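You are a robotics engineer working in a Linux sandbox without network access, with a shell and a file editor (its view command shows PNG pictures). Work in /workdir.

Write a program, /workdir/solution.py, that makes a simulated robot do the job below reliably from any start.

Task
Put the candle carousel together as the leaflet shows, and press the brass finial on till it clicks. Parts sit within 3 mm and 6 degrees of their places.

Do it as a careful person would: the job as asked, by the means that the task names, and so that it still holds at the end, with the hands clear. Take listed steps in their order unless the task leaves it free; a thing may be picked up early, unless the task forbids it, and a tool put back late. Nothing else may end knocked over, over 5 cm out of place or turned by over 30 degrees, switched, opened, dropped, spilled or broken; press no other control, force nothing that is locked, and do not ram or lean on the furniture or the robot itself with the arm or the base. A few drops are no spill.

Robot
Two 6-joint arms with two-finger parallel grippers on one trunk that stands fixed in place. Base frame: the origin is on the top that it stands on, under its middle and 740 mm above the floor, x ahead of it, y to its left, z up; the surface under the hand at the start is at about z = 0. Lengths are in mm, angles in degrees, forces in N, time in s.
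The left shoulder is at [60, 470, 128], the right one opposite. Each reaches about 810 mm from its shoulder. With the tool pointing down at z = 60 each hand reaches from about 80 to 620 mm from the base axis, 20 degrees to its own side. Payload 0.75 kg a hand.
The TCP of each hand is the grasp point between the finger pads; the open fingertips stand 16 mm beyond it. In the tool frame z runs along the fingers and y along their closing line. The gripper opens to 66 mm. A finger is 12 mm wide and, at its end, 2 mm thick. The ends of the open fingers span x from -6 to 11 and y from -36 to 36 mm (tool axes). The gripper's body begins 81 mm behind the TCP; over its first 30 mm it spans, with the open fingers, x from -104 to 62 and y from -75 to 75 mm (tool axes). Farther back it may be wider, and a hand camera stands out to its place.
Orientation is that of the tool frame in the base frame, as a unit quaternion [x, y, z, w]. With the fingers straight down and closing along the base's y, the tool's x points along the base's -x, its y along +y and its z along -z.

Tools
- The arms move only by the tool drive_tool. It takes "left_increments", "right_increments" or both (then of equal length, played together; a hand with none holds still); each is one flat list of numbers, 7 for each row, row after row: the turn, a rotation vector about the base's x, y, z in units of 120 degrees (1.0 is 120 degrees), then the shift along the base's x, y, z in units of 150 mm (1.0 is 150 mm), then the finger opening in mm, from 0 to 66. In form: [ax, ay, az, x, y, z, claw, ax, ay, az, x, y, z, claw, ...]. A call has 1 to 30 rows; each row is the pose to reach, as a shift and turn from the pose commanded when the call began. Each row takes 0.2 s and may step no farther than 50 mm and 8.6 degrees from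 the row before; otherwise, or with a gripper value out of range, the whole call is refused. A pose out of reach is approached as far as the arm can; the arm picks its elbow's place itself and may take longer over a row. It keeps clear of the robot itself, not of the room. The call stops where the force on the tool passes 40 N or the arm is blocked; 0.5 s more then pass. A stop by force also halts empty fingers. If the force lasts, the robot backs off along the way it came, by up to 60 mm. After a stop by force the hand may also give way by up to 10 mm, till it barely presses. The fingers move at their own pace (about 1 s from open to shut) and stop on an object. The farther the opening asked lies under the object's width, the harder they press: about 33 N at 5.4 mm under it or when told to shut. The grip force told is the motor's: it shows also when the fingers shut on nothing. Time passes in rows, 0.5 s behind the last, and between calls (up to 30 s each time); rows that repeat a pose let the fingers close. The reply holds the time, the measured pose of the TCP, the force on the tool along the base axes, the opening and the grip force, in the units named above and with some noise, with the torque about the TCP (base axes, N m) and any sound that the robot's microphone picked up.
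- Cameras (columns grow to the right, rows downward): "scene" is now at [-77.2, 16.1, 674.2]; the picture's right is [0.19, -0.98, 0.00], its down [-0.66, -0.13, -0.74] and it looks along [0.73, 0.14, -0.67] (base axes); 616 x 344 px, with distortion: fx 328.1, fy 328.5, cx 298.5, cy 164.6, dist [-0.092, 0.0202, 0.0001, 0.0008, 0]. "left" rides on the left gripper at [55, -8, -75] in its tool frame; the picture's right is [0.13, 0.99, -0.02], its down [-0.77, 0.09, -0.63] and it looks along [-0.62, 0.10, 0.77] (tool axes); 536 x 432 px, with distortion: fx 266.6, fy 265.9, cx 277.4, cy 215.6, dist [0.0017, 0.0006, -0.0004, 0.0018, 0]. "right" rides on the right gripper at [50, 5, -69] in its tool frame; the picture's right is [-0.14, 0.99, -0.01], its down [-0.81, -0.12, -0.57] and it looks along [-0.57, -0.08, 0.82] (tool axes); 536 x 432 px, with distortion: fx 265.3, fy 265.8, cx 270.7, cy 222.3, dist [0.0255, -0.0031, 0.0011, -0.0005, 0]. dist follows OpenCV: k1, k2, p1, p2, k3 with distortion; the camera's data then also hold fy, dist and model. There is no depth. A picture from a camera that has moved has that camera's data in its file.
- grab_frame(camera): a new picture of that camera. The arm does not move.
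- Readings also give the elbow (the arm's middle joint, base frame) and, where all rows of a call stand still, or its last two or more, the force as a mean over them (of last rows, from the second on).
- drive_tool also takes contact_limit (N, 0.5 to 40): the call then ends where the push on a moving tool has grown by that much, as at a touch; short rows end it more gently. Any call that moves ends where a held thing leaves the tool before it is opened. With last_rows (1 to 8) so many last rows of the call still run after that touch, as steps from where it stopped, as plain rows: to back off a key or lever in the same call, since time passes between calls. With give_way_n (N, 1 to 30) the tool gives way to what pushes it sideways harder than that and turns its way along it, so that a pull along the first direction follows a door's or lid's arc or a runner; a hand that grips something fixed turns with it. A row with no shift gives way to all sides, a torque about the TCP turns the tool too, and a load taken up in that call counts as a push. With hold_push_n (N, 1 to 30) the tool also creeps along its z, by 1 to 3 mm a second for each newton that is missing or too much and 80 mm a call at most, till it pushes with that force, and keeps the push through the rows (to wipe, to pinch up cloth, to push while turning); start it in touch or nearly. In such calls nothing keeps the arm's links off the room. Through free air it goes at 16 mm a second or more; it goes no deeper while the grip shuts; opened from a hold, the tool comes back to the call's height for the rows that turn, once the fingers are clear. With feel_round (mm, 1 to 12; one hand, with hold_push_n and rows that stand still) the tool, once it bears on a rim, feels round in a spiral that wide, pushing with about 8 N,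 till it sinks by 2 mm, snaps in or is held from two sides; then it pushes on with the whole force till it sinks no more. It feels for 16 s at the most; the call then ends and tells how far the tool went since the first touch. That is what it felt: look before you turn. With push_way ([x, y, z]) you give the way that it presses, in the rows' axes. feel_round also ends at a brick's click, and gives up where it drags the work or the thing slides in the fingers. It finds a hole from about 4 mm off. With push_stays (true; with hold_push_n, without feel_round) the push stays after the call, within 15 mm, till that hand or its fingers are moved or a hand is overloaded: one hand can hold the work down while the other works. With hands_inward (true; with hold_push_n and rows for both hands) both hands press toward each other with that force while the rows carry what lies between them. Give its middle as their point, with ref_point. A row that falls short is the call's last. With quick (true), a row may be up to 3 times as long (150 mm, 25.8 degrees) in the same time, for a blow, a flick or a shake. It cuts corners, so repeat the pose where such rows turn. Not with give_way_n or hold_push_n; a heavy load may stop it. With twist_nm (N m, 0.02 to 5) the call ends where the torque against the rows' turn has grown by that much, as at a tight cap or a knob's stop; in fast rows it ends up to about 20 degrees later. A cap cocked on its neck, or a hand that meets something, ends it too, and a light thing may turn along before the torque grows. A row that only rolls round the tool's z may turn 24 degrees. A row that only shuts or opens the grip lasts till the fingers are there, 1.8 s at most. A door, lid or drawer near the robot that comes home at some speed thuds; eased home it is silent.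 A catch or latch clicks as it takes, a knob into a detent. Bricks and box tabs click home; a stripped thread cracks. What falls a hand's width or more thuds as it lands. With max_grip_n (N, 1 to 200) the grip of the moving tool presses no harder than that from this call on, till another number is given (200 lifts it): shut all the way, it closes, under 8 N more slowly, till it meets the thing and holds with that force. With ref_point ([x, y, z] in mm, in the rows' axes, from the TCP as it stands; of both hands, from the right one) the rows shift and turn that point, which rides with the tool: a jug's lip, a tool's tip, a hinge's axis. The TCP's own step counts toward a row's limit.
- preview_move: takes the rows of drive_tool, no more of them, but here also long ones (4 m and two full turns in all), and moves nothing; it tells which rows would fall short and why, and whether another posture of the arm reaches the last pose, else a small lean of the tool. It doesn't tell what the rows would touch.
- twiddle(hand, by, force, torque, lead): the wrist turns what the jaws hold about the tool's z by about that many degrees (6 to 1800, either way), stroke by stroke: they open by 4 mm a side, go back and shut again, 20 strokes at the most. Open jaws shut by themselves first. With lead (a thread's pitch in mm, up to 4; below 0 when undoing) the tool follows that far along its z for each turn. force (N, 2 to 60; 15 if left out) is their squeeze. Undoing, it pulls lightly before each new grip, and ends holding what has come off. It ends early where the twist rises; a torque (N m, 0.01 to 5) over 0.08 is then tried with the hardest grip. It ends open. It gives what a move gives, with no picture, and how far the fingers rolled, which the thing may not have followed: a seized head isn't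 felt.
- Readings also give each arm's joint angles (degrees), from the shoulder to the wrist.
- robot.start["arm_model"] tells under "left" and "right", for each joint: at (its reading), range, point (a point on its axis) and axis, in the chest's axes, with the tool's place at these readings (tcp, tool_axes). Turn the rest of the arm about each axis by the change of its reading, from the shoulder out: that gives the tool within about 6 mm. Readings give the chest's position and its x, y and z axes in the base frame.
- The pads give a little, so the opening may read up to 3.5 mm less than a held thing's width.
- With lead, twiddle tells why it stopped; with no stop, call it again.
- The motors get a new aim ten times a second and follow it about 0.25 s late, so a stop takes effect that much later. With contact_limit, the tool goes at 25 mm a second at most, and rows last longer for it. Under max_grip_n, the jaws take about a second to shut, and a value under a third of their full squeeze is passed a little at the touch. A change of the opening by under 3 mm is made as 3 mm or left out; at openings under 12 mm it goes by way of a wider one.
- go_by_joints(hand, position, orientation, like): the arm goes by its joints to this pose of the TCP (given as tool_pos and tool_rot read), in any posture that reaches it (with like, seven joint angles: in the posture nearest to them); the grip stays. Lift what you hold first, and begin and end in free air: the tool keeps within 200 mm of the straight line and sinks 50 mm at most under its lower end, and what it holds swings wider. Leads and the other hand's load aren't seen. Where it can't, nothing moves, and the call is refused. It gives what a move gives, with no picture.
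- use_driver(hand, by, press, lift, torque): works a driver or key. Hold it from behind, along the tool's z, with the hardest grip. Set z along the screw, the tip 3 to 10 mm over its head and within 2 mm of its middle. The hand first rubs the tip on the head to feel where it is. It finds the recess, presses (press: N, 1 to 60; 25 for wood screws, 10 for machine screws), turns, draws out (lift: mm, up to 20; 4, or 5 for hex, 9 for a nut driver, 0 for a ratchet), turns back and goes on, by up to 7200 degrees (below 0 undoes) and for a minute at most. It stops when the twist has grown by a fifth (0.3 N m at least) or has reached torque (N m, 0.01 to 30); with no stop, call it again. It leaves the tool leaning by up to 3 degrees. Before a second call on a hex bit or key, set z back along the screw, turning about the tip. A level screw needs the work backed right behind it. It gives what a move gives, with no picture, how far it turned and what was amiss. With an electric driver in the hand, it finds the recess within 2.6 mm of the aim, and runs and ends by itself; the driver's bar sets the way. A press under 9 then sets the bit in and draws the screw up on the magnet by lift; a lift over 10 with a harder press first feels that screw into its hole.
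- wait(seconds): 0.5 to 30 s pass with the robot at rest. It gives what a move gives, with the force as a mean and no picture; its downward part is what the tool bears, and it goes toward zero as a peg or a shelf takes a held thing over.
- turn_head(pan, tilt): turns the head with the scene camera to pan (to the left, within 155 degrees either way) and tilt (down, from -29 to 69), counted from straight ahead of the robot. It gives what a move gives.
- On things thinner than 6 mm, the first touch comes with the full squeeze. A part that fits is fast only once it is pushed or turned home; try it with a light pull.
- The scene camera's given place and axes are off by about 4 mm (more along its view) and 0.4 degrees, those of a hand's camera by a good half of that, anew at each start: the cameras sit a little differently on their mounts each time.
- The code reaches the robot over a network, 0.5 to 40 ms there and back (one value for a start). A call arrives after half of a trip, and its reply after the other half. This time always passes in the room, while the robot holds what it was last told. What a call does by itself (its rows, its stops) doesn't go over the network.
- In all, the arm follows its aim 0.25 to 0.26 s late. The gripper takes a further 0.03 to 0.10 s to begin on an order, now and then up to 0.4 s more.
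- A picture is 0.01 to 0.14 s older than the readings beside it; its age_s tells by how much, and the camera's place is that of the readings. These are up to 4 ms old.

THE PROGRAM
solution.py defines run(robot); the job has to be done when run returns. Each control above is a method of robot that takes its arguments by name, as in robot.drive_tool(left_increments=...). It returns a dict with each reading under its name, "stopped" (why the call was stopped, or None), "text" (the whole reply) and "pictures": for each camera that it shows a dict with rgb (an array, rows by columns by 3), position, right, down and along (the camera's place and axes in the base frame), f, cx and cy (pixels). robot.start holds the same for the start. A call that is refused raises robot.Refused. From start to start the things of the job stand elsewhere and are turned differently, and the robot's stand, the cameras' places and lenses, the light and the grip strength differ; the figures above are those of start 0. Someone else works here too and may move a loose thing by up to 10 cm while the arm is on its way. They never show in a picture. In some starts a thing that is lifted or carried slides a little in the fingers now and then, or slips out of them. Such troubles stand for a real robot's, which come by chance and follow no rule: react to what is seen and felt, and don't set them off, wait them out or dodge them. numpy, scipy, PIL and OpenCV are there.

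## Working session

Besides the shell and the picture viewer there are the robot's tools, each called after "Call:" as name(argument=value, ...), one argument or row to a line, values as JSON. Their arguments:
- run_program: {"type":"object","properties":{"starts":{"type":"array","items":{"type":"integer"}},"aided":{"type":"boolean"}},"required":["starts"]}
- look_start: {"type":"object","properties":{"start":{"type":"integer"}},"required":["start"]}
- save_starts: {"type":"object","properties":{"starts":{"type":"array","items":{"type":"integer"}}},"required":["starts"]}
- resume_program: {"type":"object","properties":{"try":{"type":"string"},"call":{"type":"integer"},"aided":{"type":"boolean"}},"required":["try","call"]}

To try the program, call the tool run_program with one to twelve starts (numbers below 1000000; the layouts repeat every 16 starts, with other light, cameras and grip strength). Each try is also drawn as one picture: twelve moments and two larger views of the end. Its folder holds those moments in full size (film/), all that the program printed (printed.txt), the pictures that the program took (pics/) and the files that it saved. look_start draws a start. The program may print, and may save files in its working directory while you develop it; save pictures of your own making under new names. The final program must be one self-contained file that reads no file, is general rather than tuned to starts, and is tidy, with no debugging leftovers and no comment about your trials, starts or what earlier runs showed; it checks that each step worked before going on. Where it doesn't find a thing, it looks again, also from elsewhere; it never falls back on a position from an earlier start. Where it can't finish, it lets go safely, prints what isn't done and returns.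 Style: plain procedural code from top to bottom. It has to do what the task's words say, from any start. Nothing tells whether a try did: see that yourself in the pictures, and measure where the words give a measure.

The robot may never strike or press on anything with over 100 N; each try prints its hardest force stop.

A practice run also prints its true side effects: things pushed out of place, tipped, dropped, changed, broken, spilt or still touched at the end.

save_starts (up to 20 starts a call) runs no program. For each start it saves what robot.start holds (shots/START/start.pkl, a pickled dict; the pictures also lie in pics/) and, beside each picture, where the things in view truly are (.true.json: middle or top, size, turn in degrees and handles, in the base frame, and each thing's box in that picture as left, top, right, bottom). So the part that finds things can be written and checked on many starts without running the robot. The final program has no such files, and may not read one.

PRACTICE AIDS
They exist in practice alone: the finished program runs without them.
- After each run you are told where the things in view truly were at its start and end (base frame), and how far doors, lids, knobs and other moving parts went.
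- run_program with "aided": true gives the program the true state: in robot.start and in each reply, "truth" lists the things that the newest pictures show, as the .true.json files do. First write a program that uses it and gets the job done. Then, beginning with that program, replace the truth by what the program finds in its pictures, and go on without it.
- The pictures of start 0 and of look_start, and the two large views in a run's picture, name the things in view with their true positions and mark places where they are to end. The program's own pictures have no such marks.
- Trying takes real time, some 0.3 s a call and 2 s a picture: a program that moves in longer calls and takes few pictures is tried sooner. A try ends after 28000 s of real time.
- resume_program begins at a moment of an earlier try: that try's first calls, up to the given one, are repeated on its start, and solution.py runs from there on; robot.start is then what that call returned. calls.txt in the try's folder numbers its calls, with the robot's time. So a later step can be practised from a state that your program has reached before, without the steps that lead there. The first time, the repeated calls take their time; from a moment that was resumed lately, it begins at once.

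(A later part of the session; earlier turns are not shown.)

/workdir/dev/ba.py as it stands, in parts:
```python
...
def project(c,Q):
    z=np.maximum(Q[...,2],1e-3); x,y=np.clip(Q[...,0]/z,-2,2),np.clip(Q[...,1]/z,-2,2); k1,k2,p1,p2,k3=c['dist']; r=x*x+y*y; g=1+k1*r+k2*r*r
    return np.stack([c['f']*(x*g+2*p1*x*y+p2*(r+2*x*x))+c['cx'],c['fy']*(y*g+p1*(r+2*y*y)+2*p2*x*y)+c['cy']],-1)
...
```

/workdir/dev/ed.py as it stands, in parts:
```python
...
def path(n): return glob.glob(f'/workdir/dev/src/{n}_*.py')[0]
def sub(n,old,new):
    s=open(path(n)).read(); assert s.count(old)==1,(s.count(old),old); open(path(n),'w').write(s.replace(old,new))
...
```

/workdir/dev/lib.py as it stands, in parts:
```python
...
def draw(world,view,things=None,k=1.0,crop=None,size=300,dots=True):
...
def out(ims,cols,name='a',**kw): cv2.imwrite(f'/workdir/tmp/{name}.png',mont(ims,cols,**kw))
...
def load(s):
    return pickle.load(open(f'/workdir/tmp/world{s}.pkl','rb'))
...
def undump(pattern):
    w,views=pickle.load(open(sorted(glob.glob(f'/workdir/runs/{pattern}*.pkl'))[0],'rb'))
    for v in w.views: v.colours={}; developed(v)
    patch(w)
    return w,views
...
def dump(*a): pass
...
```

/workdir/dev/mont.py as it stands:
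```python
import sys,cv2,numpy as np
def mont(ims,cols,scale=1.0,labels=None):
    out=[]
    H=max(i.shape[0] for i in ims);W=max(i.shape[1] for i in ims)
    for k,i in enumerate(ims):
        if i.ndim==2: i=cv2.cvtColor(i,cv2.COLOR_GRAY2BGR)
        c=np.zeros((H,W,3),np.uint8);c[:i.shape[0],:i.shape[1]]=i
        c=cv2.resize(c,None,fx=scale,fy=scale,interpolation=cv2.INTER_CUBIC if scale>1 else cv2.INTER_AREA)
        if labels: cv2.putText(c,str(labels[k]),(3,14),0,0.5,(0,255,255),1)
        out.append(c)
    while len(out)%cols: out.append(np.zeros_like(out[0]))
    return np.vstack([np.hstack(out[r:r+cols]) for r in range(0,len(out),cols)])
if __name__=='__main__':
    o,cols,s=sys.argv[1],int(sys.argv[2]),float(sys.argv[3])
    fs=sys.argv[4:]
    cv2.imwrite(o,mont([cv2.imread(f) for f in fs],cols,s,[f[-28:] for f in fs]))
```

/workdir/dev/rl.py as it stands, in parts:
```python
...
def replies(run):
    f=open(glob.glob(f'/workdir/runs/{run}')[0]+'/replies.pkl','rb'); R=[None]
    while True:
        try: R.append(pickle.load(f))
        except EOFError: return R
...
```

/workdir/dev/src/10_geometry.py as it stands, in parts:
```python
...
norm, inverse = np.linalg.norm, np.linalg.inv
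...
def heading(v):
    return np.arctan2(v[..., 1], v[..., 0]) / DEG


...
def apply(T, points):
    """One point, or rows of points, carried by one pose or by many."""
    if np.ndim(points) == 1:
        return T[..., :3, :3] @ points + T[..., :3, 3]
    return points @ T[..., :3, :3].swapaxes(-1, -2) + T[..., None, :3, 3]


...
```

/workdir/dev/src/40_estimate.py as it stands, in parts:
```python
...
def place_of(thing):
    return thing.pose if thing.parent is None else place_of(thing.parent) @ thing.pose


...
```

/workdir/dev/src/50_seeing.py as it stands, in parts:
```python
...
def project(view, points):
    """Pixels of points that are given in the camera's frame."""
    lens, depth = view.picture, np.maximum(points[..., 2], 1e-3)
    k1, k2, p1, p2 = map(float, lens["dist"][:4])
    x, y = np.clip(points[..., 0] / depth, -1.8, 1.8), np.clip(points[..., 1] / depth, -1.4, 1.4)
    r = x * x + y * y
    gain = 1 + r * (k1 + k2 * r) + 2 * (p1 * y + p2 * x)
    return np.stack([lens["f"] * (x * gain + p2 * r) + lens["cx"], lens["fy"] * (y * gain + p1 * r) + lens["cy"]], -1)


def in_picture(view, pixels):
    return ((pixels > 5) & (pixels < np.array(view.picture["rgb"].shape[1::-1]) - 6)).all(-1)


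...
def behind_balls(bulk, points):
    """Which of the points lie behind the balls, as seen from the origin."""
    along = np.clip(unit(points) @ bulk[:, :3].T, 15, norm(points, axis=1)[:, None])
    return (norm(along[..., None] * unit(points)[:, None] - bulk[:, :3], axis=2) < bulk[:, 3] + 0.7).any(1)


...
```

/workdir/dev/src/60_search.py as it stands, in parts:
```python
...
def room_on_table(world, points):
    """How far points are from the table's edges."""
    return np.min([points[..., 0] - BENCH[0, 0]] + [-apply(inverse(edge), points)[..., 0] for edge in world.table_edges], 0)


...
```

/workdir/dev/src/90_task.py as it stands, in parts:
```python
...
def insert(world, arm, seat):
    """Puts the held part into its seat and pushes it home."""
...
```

```bash
cd /workdir && cat dev/lib.py; cat tmp/t37.py; cat tmp/t7.py; cat dev/head.py; cat dev/mk.sh
```

```text
# dev: load the program's sources + helpers
import sys,glob,pickle,json,time,os,copy
os.environ.setdefault('OMP_NUM_THREADS','1'); os.environ.setdefault('OPENBLAS_NUM_THREADS','1')
sys.path.insert(0,'/workdir/dev')
for f in sorted(glob.glob('/workdir/dev/src/*.py')): exec(compile(open(f).read(),f,'exec'))
from mont import mont
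np.set_printoptions(precision=2,suppress=True,linewidth=170); cv2.setNumThreads(1)
SC=np.array([0.9702, 1.0955, 1.0056, 1.0739, 1.0433, 1.0585, 1.0462, 1.0195, 0.9737, 1.0246, 0.9927, 1.0282, 1.0179, 0.9927, 1.023, 0.9702])*.9535
def survey_log(s): return pickle.load(open(glob.glob(f'/workdir/runs/00[78]_start{s}/log.pkl')[0],'rb'))
TN={'carousel base':'base','spindle turntable':'spindle','toadstool':'toadstool','little fir tree':'tree','turned pillar':'pillar','little candle':'candle','top cross':'cross','vane hub':'hub','carousel vane':'vane'}
def truth(s):
    out=[]
    for f in glob.glob(f'/workdir/shots/{s}/pics/*.true.json')+glob.glob(f'/workdir/shots/{s+16}/pics/*.true.json'):
        for t in json.load(open(f))['things']:
            t['name']=TN.get(t['name'],t['name'])
            if not any(o['name']==t['name'] and norm(np.array(o['centre'])-t['centre'])<3 for o in out): out.append(t)
    return out
def draw(world,view,things=None,k=1.0,crop=None,size=300,dots=True):
    im=np.ascontiguousarray(view.picture['rgb'][...,::-1]); H,W=im.shape[:2]; mid=np.array([W/2,H/2]); out=(int(W*k),int(H*k))
    if crop is not None:
        Q=apply(inverse(place_of(view)),np.array(crop[0],float)); mid=project(view,Q); k=size/(2*crop[1]*view.picture['f']/max(Q[2],30)); out=(size,size)
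    if view.arm is not None: k=-k
    A=np.array([[k,0,out[0]/2-k*mid[0]],[0,k,out[1]/2-k*mid[1]]]); im=cv2.warpAffine(im,A,out,flags=cv2.INTER_CUBIC)
    im=np.clip(im*(235/max(np.percentile(im,99),60)),0,255).astype(np.uint8)
    for t in (things or [b for b in world.bodies if b.known]) if dots else ():
        uv=project(view,apply(inverse(place_of(view))@place_of(t),t.shape.point[showing(world,view,t)]))
        for p in uv: cv2.circle(im,tuple(((A@np.r_[p,1])*16).round().astype(int).tolist()),10,(255,0,0) if t.name[-4:] in('tray','flet') else (0,255,0),-1,cv2.LINE_AA,4)
    return im
def out(ims,cols,name='a',**kw): cv2.imwrite(f'/workdir/tmp/{name}.png',mont(ims,cols,**kw))
NOTES=[]
def note(*a): NOTES.append(a)
def fmt(a): return ' '.join(f'{x:.2f}' if isinstance(x,(float,np.floating)) else str(x) for x in a)
COL={GREEN:(60,160,60),ORANGE:(0,140,255),RED:(50,50,200),WALNUT:(50,60,90),WHITE:(235,235,235),BRASS:(30,170,200),WOOD:(120,170,210),GREY:(128,128,128)}
def load(s):
    return pickle.load(open(f'/workdir/tmp/world{s}.pkl','rb'))
def ortho(w,az=0,el=90,mid=(480,0,0),k=.6,size=(700,330),bulk=None,only=None):
    im=np.full((size[1],size[0],3),(200,170,150),np.uint8); R=(turn(Z,az)@turn(Y,el))[:3,:3]  # x=view dir
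    P=[];C=[];Rr=[]
    for b in w.bodies:
        if b.known and (only is None or b.name in only):
            p=apply(place_of(b),b.shape.skin); c=np.array([COL[i] for i in b.shape.paint])*(0.75 if 'tray' in b.name else 1)*(0.8+0.2*np.sin(p[:,2:]/6)); P.append(p);C.append(c);Rr.append(np.full(len(p),6 if b.name=='leaflet' else 2.4 if 'tray' in b.name else 1.3))
    if bulk is not None: P.append(bulk[:,:3]);C.append(np.full((len(bulk),3),60)+np.random.default_rng(0).integers(0,50,(len(bulk),1)));Rr.append(bulk[:,3])
    P=(np.vstack(P)-mid)@R;C=np.vstack(C);Rr=np.hstack(Rr)
    for i in np.argsort(-P[:,0]): cv2.circle(im,(int((size[0]/2-k*P[i,1])*16),int((size[1]/2-k*P[i,2])*16)),int(Rr[i]*k*16),C[i].tolist(),-1,cv2.LINE_AA,4)
    return im
def fresh(s):
    """planner test world from the old search results"""
    o=load(s); st=o.robot.start; w=new_world(Record(wait=lambda **k:st,grab_frame=lambda camera:st),0); w.robot=None; correct(w,np.r_[o.size-1,np.zeros(6*SLOTS)]); w.table.pose=o.table.pose; w.table_edges=o.table_edges
    for b,c in zip(*(sorted(x.bodies,key=lambda b:b.name) for x in (w,o))):
        b.pose,b.known=c.pose,c.known
        if b.name=='vane' and b.pose[2,2]<0: b.pose=b.pose@shift(Z*5.7)@turn(X,180)@shift(-Z*5.7)
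    if s in(2,12): w.bodies[1].pose=w.bodies[1].pose@shift(X*65*w.size)
    for b in w.parts:
        if b.name in('pillar','candle') and b.pose[2,2]<.9: b.known=False
    for b in w.parts:
        if not b.known:
            b.pose=inverse(w.table.pose)@seat_pose(free_seats(w,b.name,RACKS)[0]) if b.name in RACKS else shift([560,520,9])@turn(Z,170)@turn(Y,87); b.known=True
    for a in w.arms: a.reading=np.array([0,-35,128,0,72,0.]); a.pose=frames(a,posture(a))[-1]
    return w
def undump(pattern):
    w,views=pickle.load(open(sorted(glob.glob(f'/workdir/runs/{pattern}*.pkl'))[0],'rb'))
    for v in w.views: v.colours={}; developed(v)
    patch(w)
    return w,views
def snapshot(*a): pass
def dump(*a): pass
_SH={}
def moment(pattern):
    """world and views from a replay dump: moment('023_start120/w/1089_held')"""
    f=pattern if pattern.startswith('/') else sorted(glob.glob(f'/workdir/runs/{pattern}*.pkl'))[0]
    w,views=pickle.load(open(f,'rb'))
    if not _SH: _SH.update({k:make() for k,make in SHAPES.items()})
    for k,s in w.shapes.items():
        vars(s).update(vars(_SH[k]))
        if k not in FIXED_SIZE:
            for field in ("point","offsets","centres","radii","corners","skin","middle","radius"): setattr(s,field,getattr(s,field)*w.size)
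    for v in w.views+[a.lens for a in w.arms]: v.picture['rgb']=cv2.imread(v.picture['file'])[...,::-1].copy()
    for v in views: v.colours={}; developed(v)
    patch(w)
    return w,views
def patch(w):
    vars(w).setdefault('hunches',{})
    for t in w.things: vars(t).setdefault('sureness',0); vars(t).setdefault('haunts',[])
import sys; sys.path.insert(0,'/workdir/dev')
from lib import *
w,views=undump('035_start215/world_0055')
P=np.array([320,450,36.])
ims=[]
for v in views:
    Q=apply(inverse(place_of(v)),P)
    if Q[2]>0 and in_picture(v,project(v,Q)):
        im=draw(w,v,crop=(P,60),size=200,dots=False); cv2.circle(im,(100,100),2,(0,0,255),-1); ims.append(im)
        u=project(v,Q).round().astype(int); c=v.picture['rgb'][u[1]-1:u[1]+2,u[0]-1:u[0]+2].mean((0,1)); r,g,b=np.log(c+8)
        print(v.arm and v.arm.name,norm(Q).round(),c.round(),np.array([r-g,g-b,max(r,g)]),likeness(v,GREEN)[u[1],u[0]].round(2))
out(ims,6)
# search benchmark: all candidates with truth labels
import sys; sys.path.insert(0,'dev')
import lib
from lib import *
from multiprocessing import Pool
def job(f):
    s=int(re.search(r'start(\d+)',f)[1]); ref=fresh(s%16); w,views=undump(f[5:-4]); rows=[]; t0=time.time()
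    old=lib.best_guesses; cur={}
    def bg(world,name,views,count):
        p,sc=old(world,name,views,count); cur['p'],cur['s']=p,sc; return p,sc
    ot=lib.try_at
    def ta(world,thing,pose,views):
        m=ot(world,thing,pose,views)
        if m.count:
            mid=apply(pose,thing.shape.middle); i=norm(apply(cur['p'],thing.shape.middle)-mid,axis=1).argmin()
            d,a=min((norm((middle_of(b)-mid)[:2]),angle(place_of(b)[:3,2],pose[:3,2])) for b in named(ref,thing.name))
            rows.append((s,thing.name,cur['s'][i],m.quality,m.count,d,a,mid,pose[2,2]))
        return m
    lib.best_guesses,lib.try_at=bg,ta; lo=lib.look_over; lib.look_over=lambda *a:views
    try: survey(w,10)
    finally: lib.best_guesses,lib.try_at,lib.look_over=old,ot,lo
    o=f'{s}({s%16}) {time.time()-t0:.0f}s missing {[b.name for b in w.bodies if not b.known]}'; used=[]
    for b in w.bodies:
        if b.known and b.name!='leaflet':
            r=min((r for r in named(ref,b.name) if not any(r is u for u in used)),key=lambda r:norm(middle_of(r)-middle_of(b))); d=norm((middle_of(r)-middle_of(b))[:2]); a=angle(place_of(r)[:3,2],place_of(b)[:3,2])
            if d<15: used.append(r)
            if d>15 or 25<a<(155 if b.name in('pillar','cross') else 181): o+=f' | {b.name} {middle_of(b).round()} d{d:.0f} a{a:.0f}'
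    return o,rows
if __name__=='__main__':
    fs=[sorted(g)[0] for p in sys.argv[1:] for d in sorted(glob.glob('runs/'+p)) if (g:=glob.glob(d+'/world_*survey.pkl'))]; R=[]
    for o,rows in Pool(2).imap(job,fs): print(o,flush=True); R+=rows
    pickle.dump(R,open('tmp/cands.pkl','wb'))


# ---- dev aids
import pickle,time,sys
np.set_printoptions(precision=2,suppress=True,linewidth=250)
DEV=Record(log=None,calls=0,pics=0,t=0,snaps=0,motion=[],replies=None,t0=time.time(),steps=0)
def note(*a):
    if DEV.log is None: DEV.log=open('log.txt','w')
    if a[0]=='motion': DEV.motion.append(a[1:]); return
    print(f'#{DEV.calls}',*[f'{x:.2f}' if isinstance(x,(float,np.floating)) else x for x in a],file=DEV.log,flush=True)
def watched(robot):
    DEV.replies=open('replies.pkl','wb')
    def wrap_(name):
        def call(**kw):
            DEV.calls+=1
            try: r=getattr(robot,name)(**kw)
            except robot.Refused as e: pickle.dump((name,kw,str(e)),DEV.replies); raise
            DEV.t=r.get('t',DEV.t)
            ex=[l for l in r.get('text','').split('\n') if l and not l.startswith(('left_','right_','chest','head','t:')) and 'allow a turn' not in l]
            if ex and name!='grab_frame': note('  text',ex)
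            slim=dict(r); slim['pictures']={k:{a:b for a,b in p.items() if a!='rgb'} for k,p in r.get('pictures',{}).items()}; name=='grab_frame' or slim.pop('truth',None)
            pickle.dump((name,kw,slim),DEV.replies); DEV.replies.flush(); return r
        return call
    return Record(start=robot.start,Refused=robot.Refused,**{n:wrap_(n) for n in('drive_tool','go_by_joints','grab_frame','wait','turn_head')})
def snapshot(world,tag,views,part=None):
    ims=[]
    for view in views:
        im=np.ascontiguousarray(view.picture['rgb'][...,::-1]); H,W=im.shape[:2]; mid=np.array([W/2,H/2]); k=.75; size=(400,320)
        if part is not None:
            Q=apply(inverse(place_of(view)),(middle_of(part)+place_of(part)[:3,3])/2); mid=project(view,Q); k=min(4,320/(2*(part.shape.radius*.8+20)*view.picture['f']/max(Q[2],30))); size=(320,320)
        if view.arm is not None: k=-k
        A=np.array([[k,0,size[0]/2-k*mid[0]],[0,k,size[1]/2-k*mid[1]]]); im=cv2.warpAffine(im,A,size,flags=cv2.INTER_CUBIC)
        for t in [b for b in world.bodies if b.known and b.name!='leaflet' and (part is None or norm(middle_of(b)-middle_of(part))<b.shape.radius+part.shape.radius+10)]:
            for p in project(view,apply(inverse(place_of(view))@place_of(t),t.shape.point[showing(world,view,t,200)])):
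                cv2.circle(im,tuple(((A@np.r_[p,1])*16).round().astype(int).tolist()),8,(0,255,0) if t is part or part is None and t.name not in FURNITURE else (255,120,0),-1,cv2.LINE_AA,4)
        cv2.putText(im,f'{DEV.calls} {tag}',(3,14),0,.5,(0,255,255),1); ims.append(im)
    if len(ims)>4: ims+=[ims[0]*0]*(-len(ims)%4); im=np.vstack([np.hstack(ims[i:i+4]) for i in range(0,len(ims),4)])
    else: im=np.hstack(ims)
    with open('snaps.pkl','ab') as f: pickle.dump((DEV.calls,tag,part and part.name,cv2.imencode('.jpg',im,[1,88])[1].tobytes()),f)
def dump(world,tag,views=()):
    r,world.robot=world.robot,None; keep=[(v.light,v.grain,v.colours) for v in world.views]; asp={n:f.aspects for n,f in world.shapes.items()}
    for v in world.views: v.light=v.grain=v.colours=None
    pickle.dump((world,list(views)),open(f'world_{DEV.calls:04d}_{tag}.pkl','wb')); world.robot=r
    for v,k in zip(world.views,keep): v.light,v.grain,v.colours=k
def checkpoint(world):
    DEV.steps+=1
    note('=== step',DEV.steps,'t',DEV.t,'real',round(time.time()-DEV.t0),'cpu',round(time.process_time()),'size',world.size*100,'seated',sum(bool(p.seat) for p in world.parts),'unknown',[b.name for b in world.bodies if not b.known])
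    pickle.dump(DEV.motion,open('motion.pkl','wb'))
    if DEV.steps>LIMIT: raise Trouble('limit')
LIMIT=999
#!/bin/bash
# mk.sh [extra python]: dev build ;  mk.sh final: stripped build
cd /workdir
if [ "$1" = final ]; then cat dev/src/*.py | grep -v '# DEV$' > solution.py; else cat dev/src/*.py dev/head.py > solution.py; echo "$1" >> solution.py; fi
python3 -c "import ast;ast.parse(open('solution.py').read())"; wc -l solution.py
```

```bash
cd /workdir && cat > tmp/t38.py <<'E'
import sys; sys.path.insert(0,'/workdir/dev')
from lib import *
L=[]
for f in sorted(glob.glob('runs/0[23][0-9]_start*/replies.pkl')):
    seen=set()
    with open(f,'rb') as h:
        while len(seen)<3:
            try: n,kw,r=pickle.load(h)
            except EOFError: break
            if isinstance(r,dict):
                for k,p in r['pictures'].items():
                    if k not in seen: seen.add(k); L.append((f.split('/')[1],k,p['f'],p['fy'],p['cx'],p['cy'],*p['dist']))
pickle.dump(L,open('tmp/lenses.pkl','wb'))
for k in('scene','left','right'):
    A=np.array([l[2:] for l in L if l[1]==k]); np.set_printoptions(precision=4); print(k,len(A),A.min(0),A.max(0))
    W,H=(616,344) if k=='scene' else (536,432)
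    need=[];fold=[]
    for f,fy,cx,cy,k1,k2,*_ in A:
        rho=np.linspace(0,3,3000); rd=rho*(1+k1*rho**2+k2*rho**4); c=np.hypot(max(cx,W-cx)-5,max(cy,H-cy)-5)/f
        i=np.nonzero(rd>c)[0]; need.append(rho[i[0]]**2 if len(i) else 9); j=np.nonzero(np.diff(rd)<0)[0]; fold.append(rho[j[0]]**2 if len(j) else 9)
    print(' r at corner',np.sort(need)[-5:],' r at fold',np.sort(fold)[:5])
E
python3 tmp/t38.py
```

```text
scene 103 [235.8    235.2    289.5    161.7     -0.1547   0.0053  -0.0028  -0.0023   0.    ] [349.6    349.6    326.5    182.3     -0.0773   0.0501   0.0029   0.002    0.    ]
 r at corner [2.5842 2.6067 2.61   2.6132 2.6489]  r at fold [4.6601 9.     9.     9.     9.    ]
left 103 [250.6    251.1    251.9    203.      -0.0201  -0.0343  -0.0022  -0.0015   0.    ] [350.6    351.7    284.1    229.       0.0593   0.02     0.0022   0.0028   0.    ]
 r at corner [1.6191 1.6421 1.6652 1.6781 1.6833]  r at fold [2.8851 2.8885 3.253  3.3402 3.3402]
right 103 [259.9    260.7    251.9    203.      -0.0196  -0.0381  -0.0026  -0.0025   0.    ] [341.2    342.7    284.1    229.       0.0592   0.0379   0.0026   0.0023   0.    ]
 r at corner [1.6318 1.6318 1.6756 1.6911 1.6911]  r at fold [2.7276 2.8919 3.2638 3.3695 3.447 ]
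```

```bash
cd /workdir && cat dev/ed.py && python3 - <<'E'
import sys; sys.path.insert(0,'dev')
from ed import *
sub(50,"    r = x * x + y * y\n","    r = np.minimum(x * x + y * y, 2.7)  # the lens formula holds only out to the picture's corners\n")
E
grep -n "np.minimum(x \* x" dev/src/50_seeing.py
ls runs/035_start215 runs/035_start183 runs/034_start183 runs/035_start199 runs/033_start167; for r in 035_start215 035_start183 035_start199 033_start167; do echo $r; grep -E " find finial|hunch|closer|TROUBLE" runs/$r/log.txt | head -20; done
```

```text
# tiny editing helpers: sub(file, old, new) ; fn(file, name, newtext) replaces a top-level function
import glob,re
def path(n): return glob.glob(f'/workdir/dev/src/{n}_*.py')[0]
def sub(n,old,new):
    s=open(path(n)).read(); assert s.count(old)==1,(s.count(old),old); open(path(n),'w').write(s.replace(old,new))
def fn(n,name,new):
    s=open(path(n)).read(); m=re.search(rf'^def {name}\(.*?(?=^\S|\Z)',s,re.S|re.M); assert m,name
    open(path(n),'w').write(s[:m.start()]+(new.strip('\n')+'\n\n\n' if new else '')+s[m.end():])
58:    r = np.minimum(x * x + y * y, 2.7)  # the lens formula holds only out to the picture's corners
runs/033_start167:
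calls.txt
film.png
log.txt
motion.pkl
printed.txt
replies.pkl
snaps.pkl
solution.py
world_0054_survey.pkl

runs/034_start183:
calls.txt
film.png
printed.txt
solution.py

runs/035_start183:
calls.txt
film.png
log.txt
motion.pkl
printed.txt
replies.pkl
snaps.pkl
solution.py
world_0056_survey.pkl

runs/035_start199:
calls.txt
film.png
log.txt
motion.pkl
printed.txt
replies.pkl
snaps.pkl
solution.py
world_0055_survey.pkl

runs/035_start215:
calls.txt
film.png
log.txt
motion.pkl
printed.txt
replies.pkl
snaps.pkl
solution.py
world_0055_survey.pkl
world_0074_survey.pkl
world_0088_survey.pkl
world_0261_survey.pkl
world_0370_survey.pkl
world_0434_survey.pkl
world_0506_survey.pkl
world_0569_survey.pkl
world_0633_survey.pkl
world_0697_survey.pkl
world_0757_survey.pkl
035_start215
#55 hunch spindle [ 548.21 -239.86   26.31]
#64 closer [np.float64(270.0), np.float64(268.0), np.float64(280.0)]
#88 hunch vane [530.31 -59.5   15.59]
#96 closer [np.float64(195.0), np.float64(204.0), np.float64(200.0)]
#96 hunch finial [556.54  96.06  26.44]
#104 closer [np.float64(205.0), np.float64(199.0), np.float64(194.0)]
#209 TROUBLE the tree was not found
#222 hunch vane [ 530.61 -273.18   11.7 ]
#230 closer [np.float64(199.0), np.float64(195.0), np.float64(202.0)]
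#230 hunch vane [ 595.9  -289.54    5.3 ]
#238 closer [np.float64(201.0), np.float64(197.0), np.float64(207.0)]
#238 hunch finial [473.11  63.72  33.99]
#246 closer [np.float64(198.0), np.float64(199.0), np.float64(211.0)]
#261 hunch vane [ 536.72 -269.45   10.25]
#270 closer [np.float64(196.0), np.float64(211.0), np.float64(203.0)]
#270 hunch vane [589.52 -72.04  14.99]
#279 closer [np.float64(195.0), np.float64(189.0), np.float64(231.0)]
#279 hunch finial [474.66  62.02  32.73]
#288 closer [np.float64(190.0), np.float64(218.0), np.float64(189.0)]
#323 TROUBLE the tree was not found
035_start183
#56 find finial [629. 472.   5.] 0.08 0.61 128 0.95
035_start199
#55 find finial [632. 478.   2.] 0.12 0.62 148 1.01
#62 TROUBLE the base is not where it was
033_start167
#54 hunch finial [627.58 476.3    4.86]
#63 find finial [628. 475.   5.] 0.06 0.68 224 1.23
#63 closer [np.float64(164.0), np.float64(170.0), np.float64(161.0)]
```

```bash
cd /workdir && cat runs/034_start183/printed.txt; head -5 runs/034_start183/calls.txt; wc -l runs/034_start183/calls.txt; for r in runs/0[23]*_start*; do [ -f $r/log.txt ] && s=${r##*start} && echo "$r L$((s%16)) $(grep -E ' find finial' $r/log.txt | head -3 | tr '\n' '|')"; done | grep -E "runs/03" | sort -k2,2V
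```

```text
Looking again, as the finial was not found.
Looking again, as the finial was not found.
Looking again, as the finial was not found.
Looking again, as the finial was not found.
Looking again, as the finial was not found.
Looking again, as the finial was not found.
Looking again, as the finial was not found.
Looking again, as the finial was not found.
Looking again, as the finial was not found.
Not fitted: finial.
1 1.5 s wait
2 1.5 s grab_frame
3 1.6 s grab_frame
4 3.0 s go_by_joints
5 5.5 s go_by_joints
1642 runs/034_start183/calls.txt
runs/030_start160 L0 #58 find finial [542. 454.  11.] 0.13 0.61 143 0.99|
runs/031_start176 L0 #56 find finial [542. 452.  10.] 0.02 0.71 173 1.15|
runs/033_start161 L1 #55 find finial [588. 391.  10.] 0.17 0.71 137 1.21|
runs/033_start162 L2 #55 find finial [588. 393.   1.] 0.02 0.71 145 1.21|
runs/031_start163 L3 #57 find finial [651. 252.  13.] 0.20 0.61 96 0.93|
runs/030_start148 L4 #59 find finial [613. 356.   8.] 0.12 0.70 126 1.17|
runs/031_start164 L4 #55 find finial [604. 357.   8.] 0.10 0.70 154 1.20|
runs/035_start180 L4 #62 find finial [607. 355.   6.] -0.03 0.66 151 1.09|
runs/035_start196 L4 #53 find finial [607. 354.   6.] 0.08 0.65 142 1.11|
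runs/030_start149 L5 #57 find finial [385. 361.   5.] 0.15 0.75 162 1.26|#2255 find finial [ 359. -550.   10.] 0.14 0.67 127 1.09|
runs/031_start165 L5 #55 find finial [391. 359.   5.] 0.16 0.78 177 1.30|
runs/030_start150 L6 #53 find finial [339. 432.   6.] -0.01 0.70 87 1.10|
runs/033_start166 L6 #54 find finial [337. 431.   4.] 0.28 0.71 154 1.15|#609 find finial [332. 422.   3.] 0.14 0.63 148 1.01|
runs/030_start151 L7 #57 find finial [633. 478.   2.] 0.10 0.56 142 0.86|
runs/033_start167 L7 #63 find finial [628. 475.   5.] 0.06 0.68 224 1.23|
runs/035_start183 L7 #56 find finial [629. 472.   5.] 0.08 0.61 128 0.95|
runs/035_start199 L7 #55 find finial [632. 478.   2.] 0.12 0.62 148 1.01|
runs/035_start215 L7 #481 find finial [311.  71.  23.] 0.98 0.68 51 0.98|
runs/031_start168 L8 #53 find finial [622. 299.   7.] -0.14 0.64 171 1.11|
runs/033_start169 L9 #53 find finial [392. 548.   4.] 0.01 0.70 217 1.18|
runs/035_start185 L9 #56 find finial [391. 549.   3.] -0.18 0.71 210 1.20|
runs/031_start170 L10 #56 find finial [658. 321.  15.] -0.17 0.66 115 1.07|
runs/035_start186 L10 #57 find finial [654. 321.  15.] -0.01 0.74 159 1.25|
runs/030_start155 L11 #57 find finial [652. 437.   9.] 0.25 0.63 139 1.00|
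runs/031_start171 L11 #53 find finial [656. 416.  14.] 0.13 0.70 161 1.16|
runs/035_start187 L11 #54 find finial [645. 439.  12.] -0.02 0.69 145 1.12|
runs/030_start172 L12 #53 find finial [600. 498.  -0.] 0.04 0.69 166 1.13|
runs/031_start188 L12 #53 find finial [601. 499.   4.] 0.09 0.67 154 1.09|
runs/030_start157 L13 #55 find finial [600. 351.  19.] 1.00 0.71 125 1.18|
runs/033_start173 L13 #54 find finial [595. 350.  23.] 1.00 0.78 138 1.30|
runs/033_start174 L14 #54 find finial [469. 377.  15.] 0.14 0.68 149 1.17|
runs/033_start175 L15 #76 find finial [579. 385.  11.] 0.10 0.74 155 1.26|
```

View /workdir/runs/034_start183/film.png

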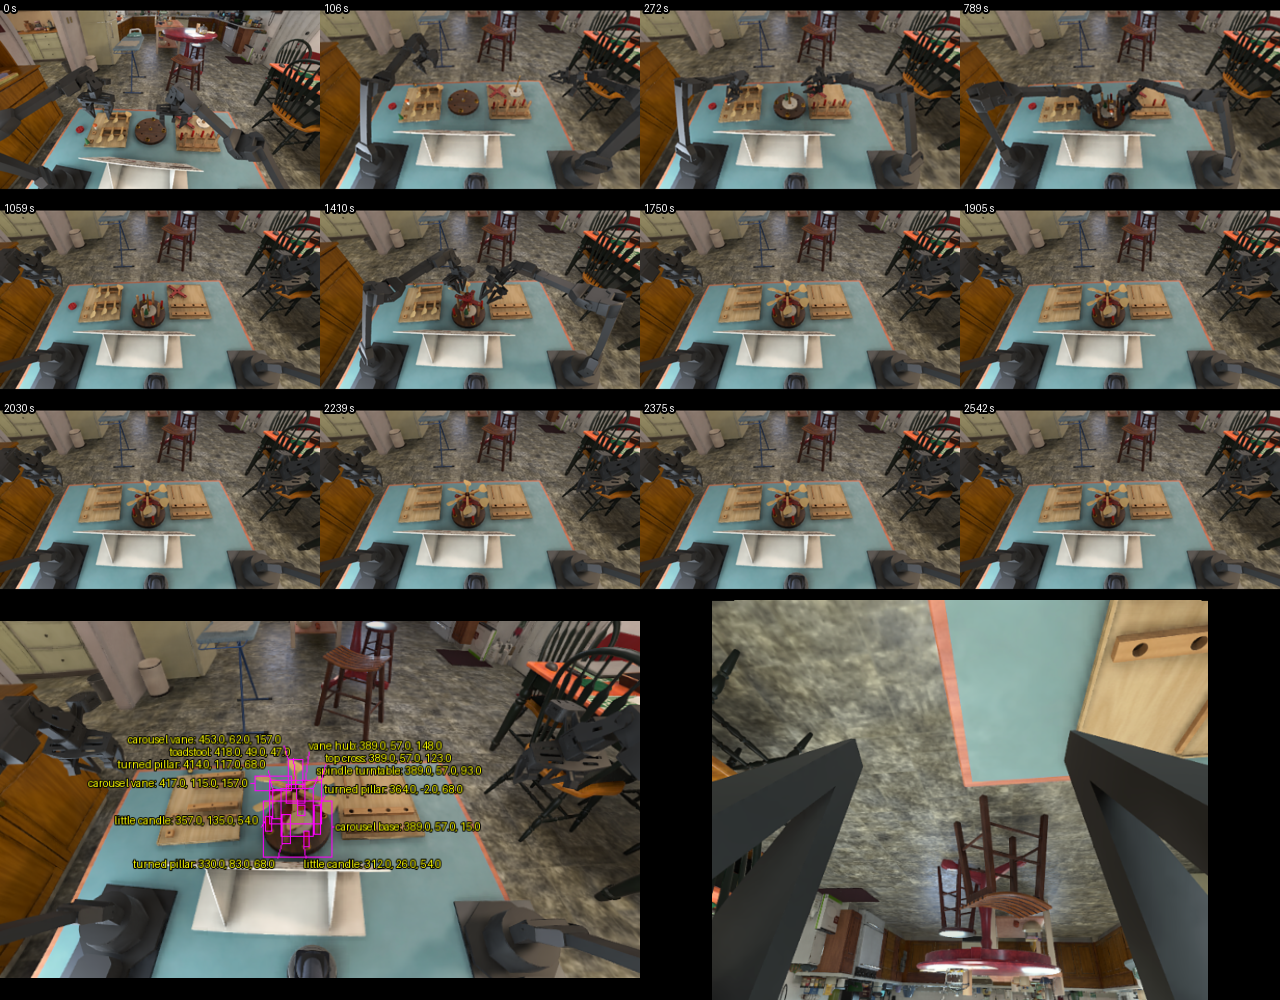

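```bash
cd /workdir && cat > tmp/t39.py <<'E'
import sys; sys.path.insert(0,'/workdir/dev')
from lib import *
ims=[]
for r,P in (('035_start183/world_0056',(629,472,5)),('035_start199/world_0055',(632,478,2)),('033_start167/world_0054',(628,475,5)),('030_start151/world_005',(633,478,2))):
    w,views=undump(r); P=np.array(P,float); row=[]
    print(r,'room on table',room_on_table(w,P), [ (e[:2,3].round(),heading(e[:3,0]).round(1)) for e in w.table_edges])
    for v in sorted(views,key=lambda v:norm(place_of(v)[:3,3]-P)):
        Q=apply(inverse(place_of(v)),P)
        if Q[2]>0 and in_picture(v,project(v,Q)) and not behind_balls(v.robot,Q[None])[0]:
            im=draw(w,v,crop=(P,50),size=220,dots=False); cv2.putText(im,f'{norm(Q):.0f}',(3,14),0,.5,(0,0,255),1); row.append(im)
    row=(row+[row[0]*0]*6)[:6]; ims+=row
out(ims,6)
E
python3 tmp/t39.py
```

```text
035_start183/world_0056 room on table 20.08835955293125 [(array([675.,  98.]), np.float64(4.0)), (array([434., 667.]), np.float64(94.0)), (array([ 508., -508.]), np.float64(-86.8))]
035_start199/world_0055 room on table 21.210800250017883 [(array([682., 106.]), np.float64(4.4)), (array([437., 673.]), np.float64(94.4)), (array([ 522., -495.]), np.float64(-86.0))]
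033_start167/world_0054 room on table 22.60756339983277 [(array([679., 103.]), np.float64(4.4)), (array([434., 673.]), np.float64(94.4)), (array([ 520., -501.]), np.float64(-86.0))]
030_start151/world_005 room on table 16.244257570927402 [(array([680., 112.]), np.float64(4.8)), (array([434., 677.]), np.float64(94.8)), (array([ 528., -490.]), np.float64(-85.6))]
```

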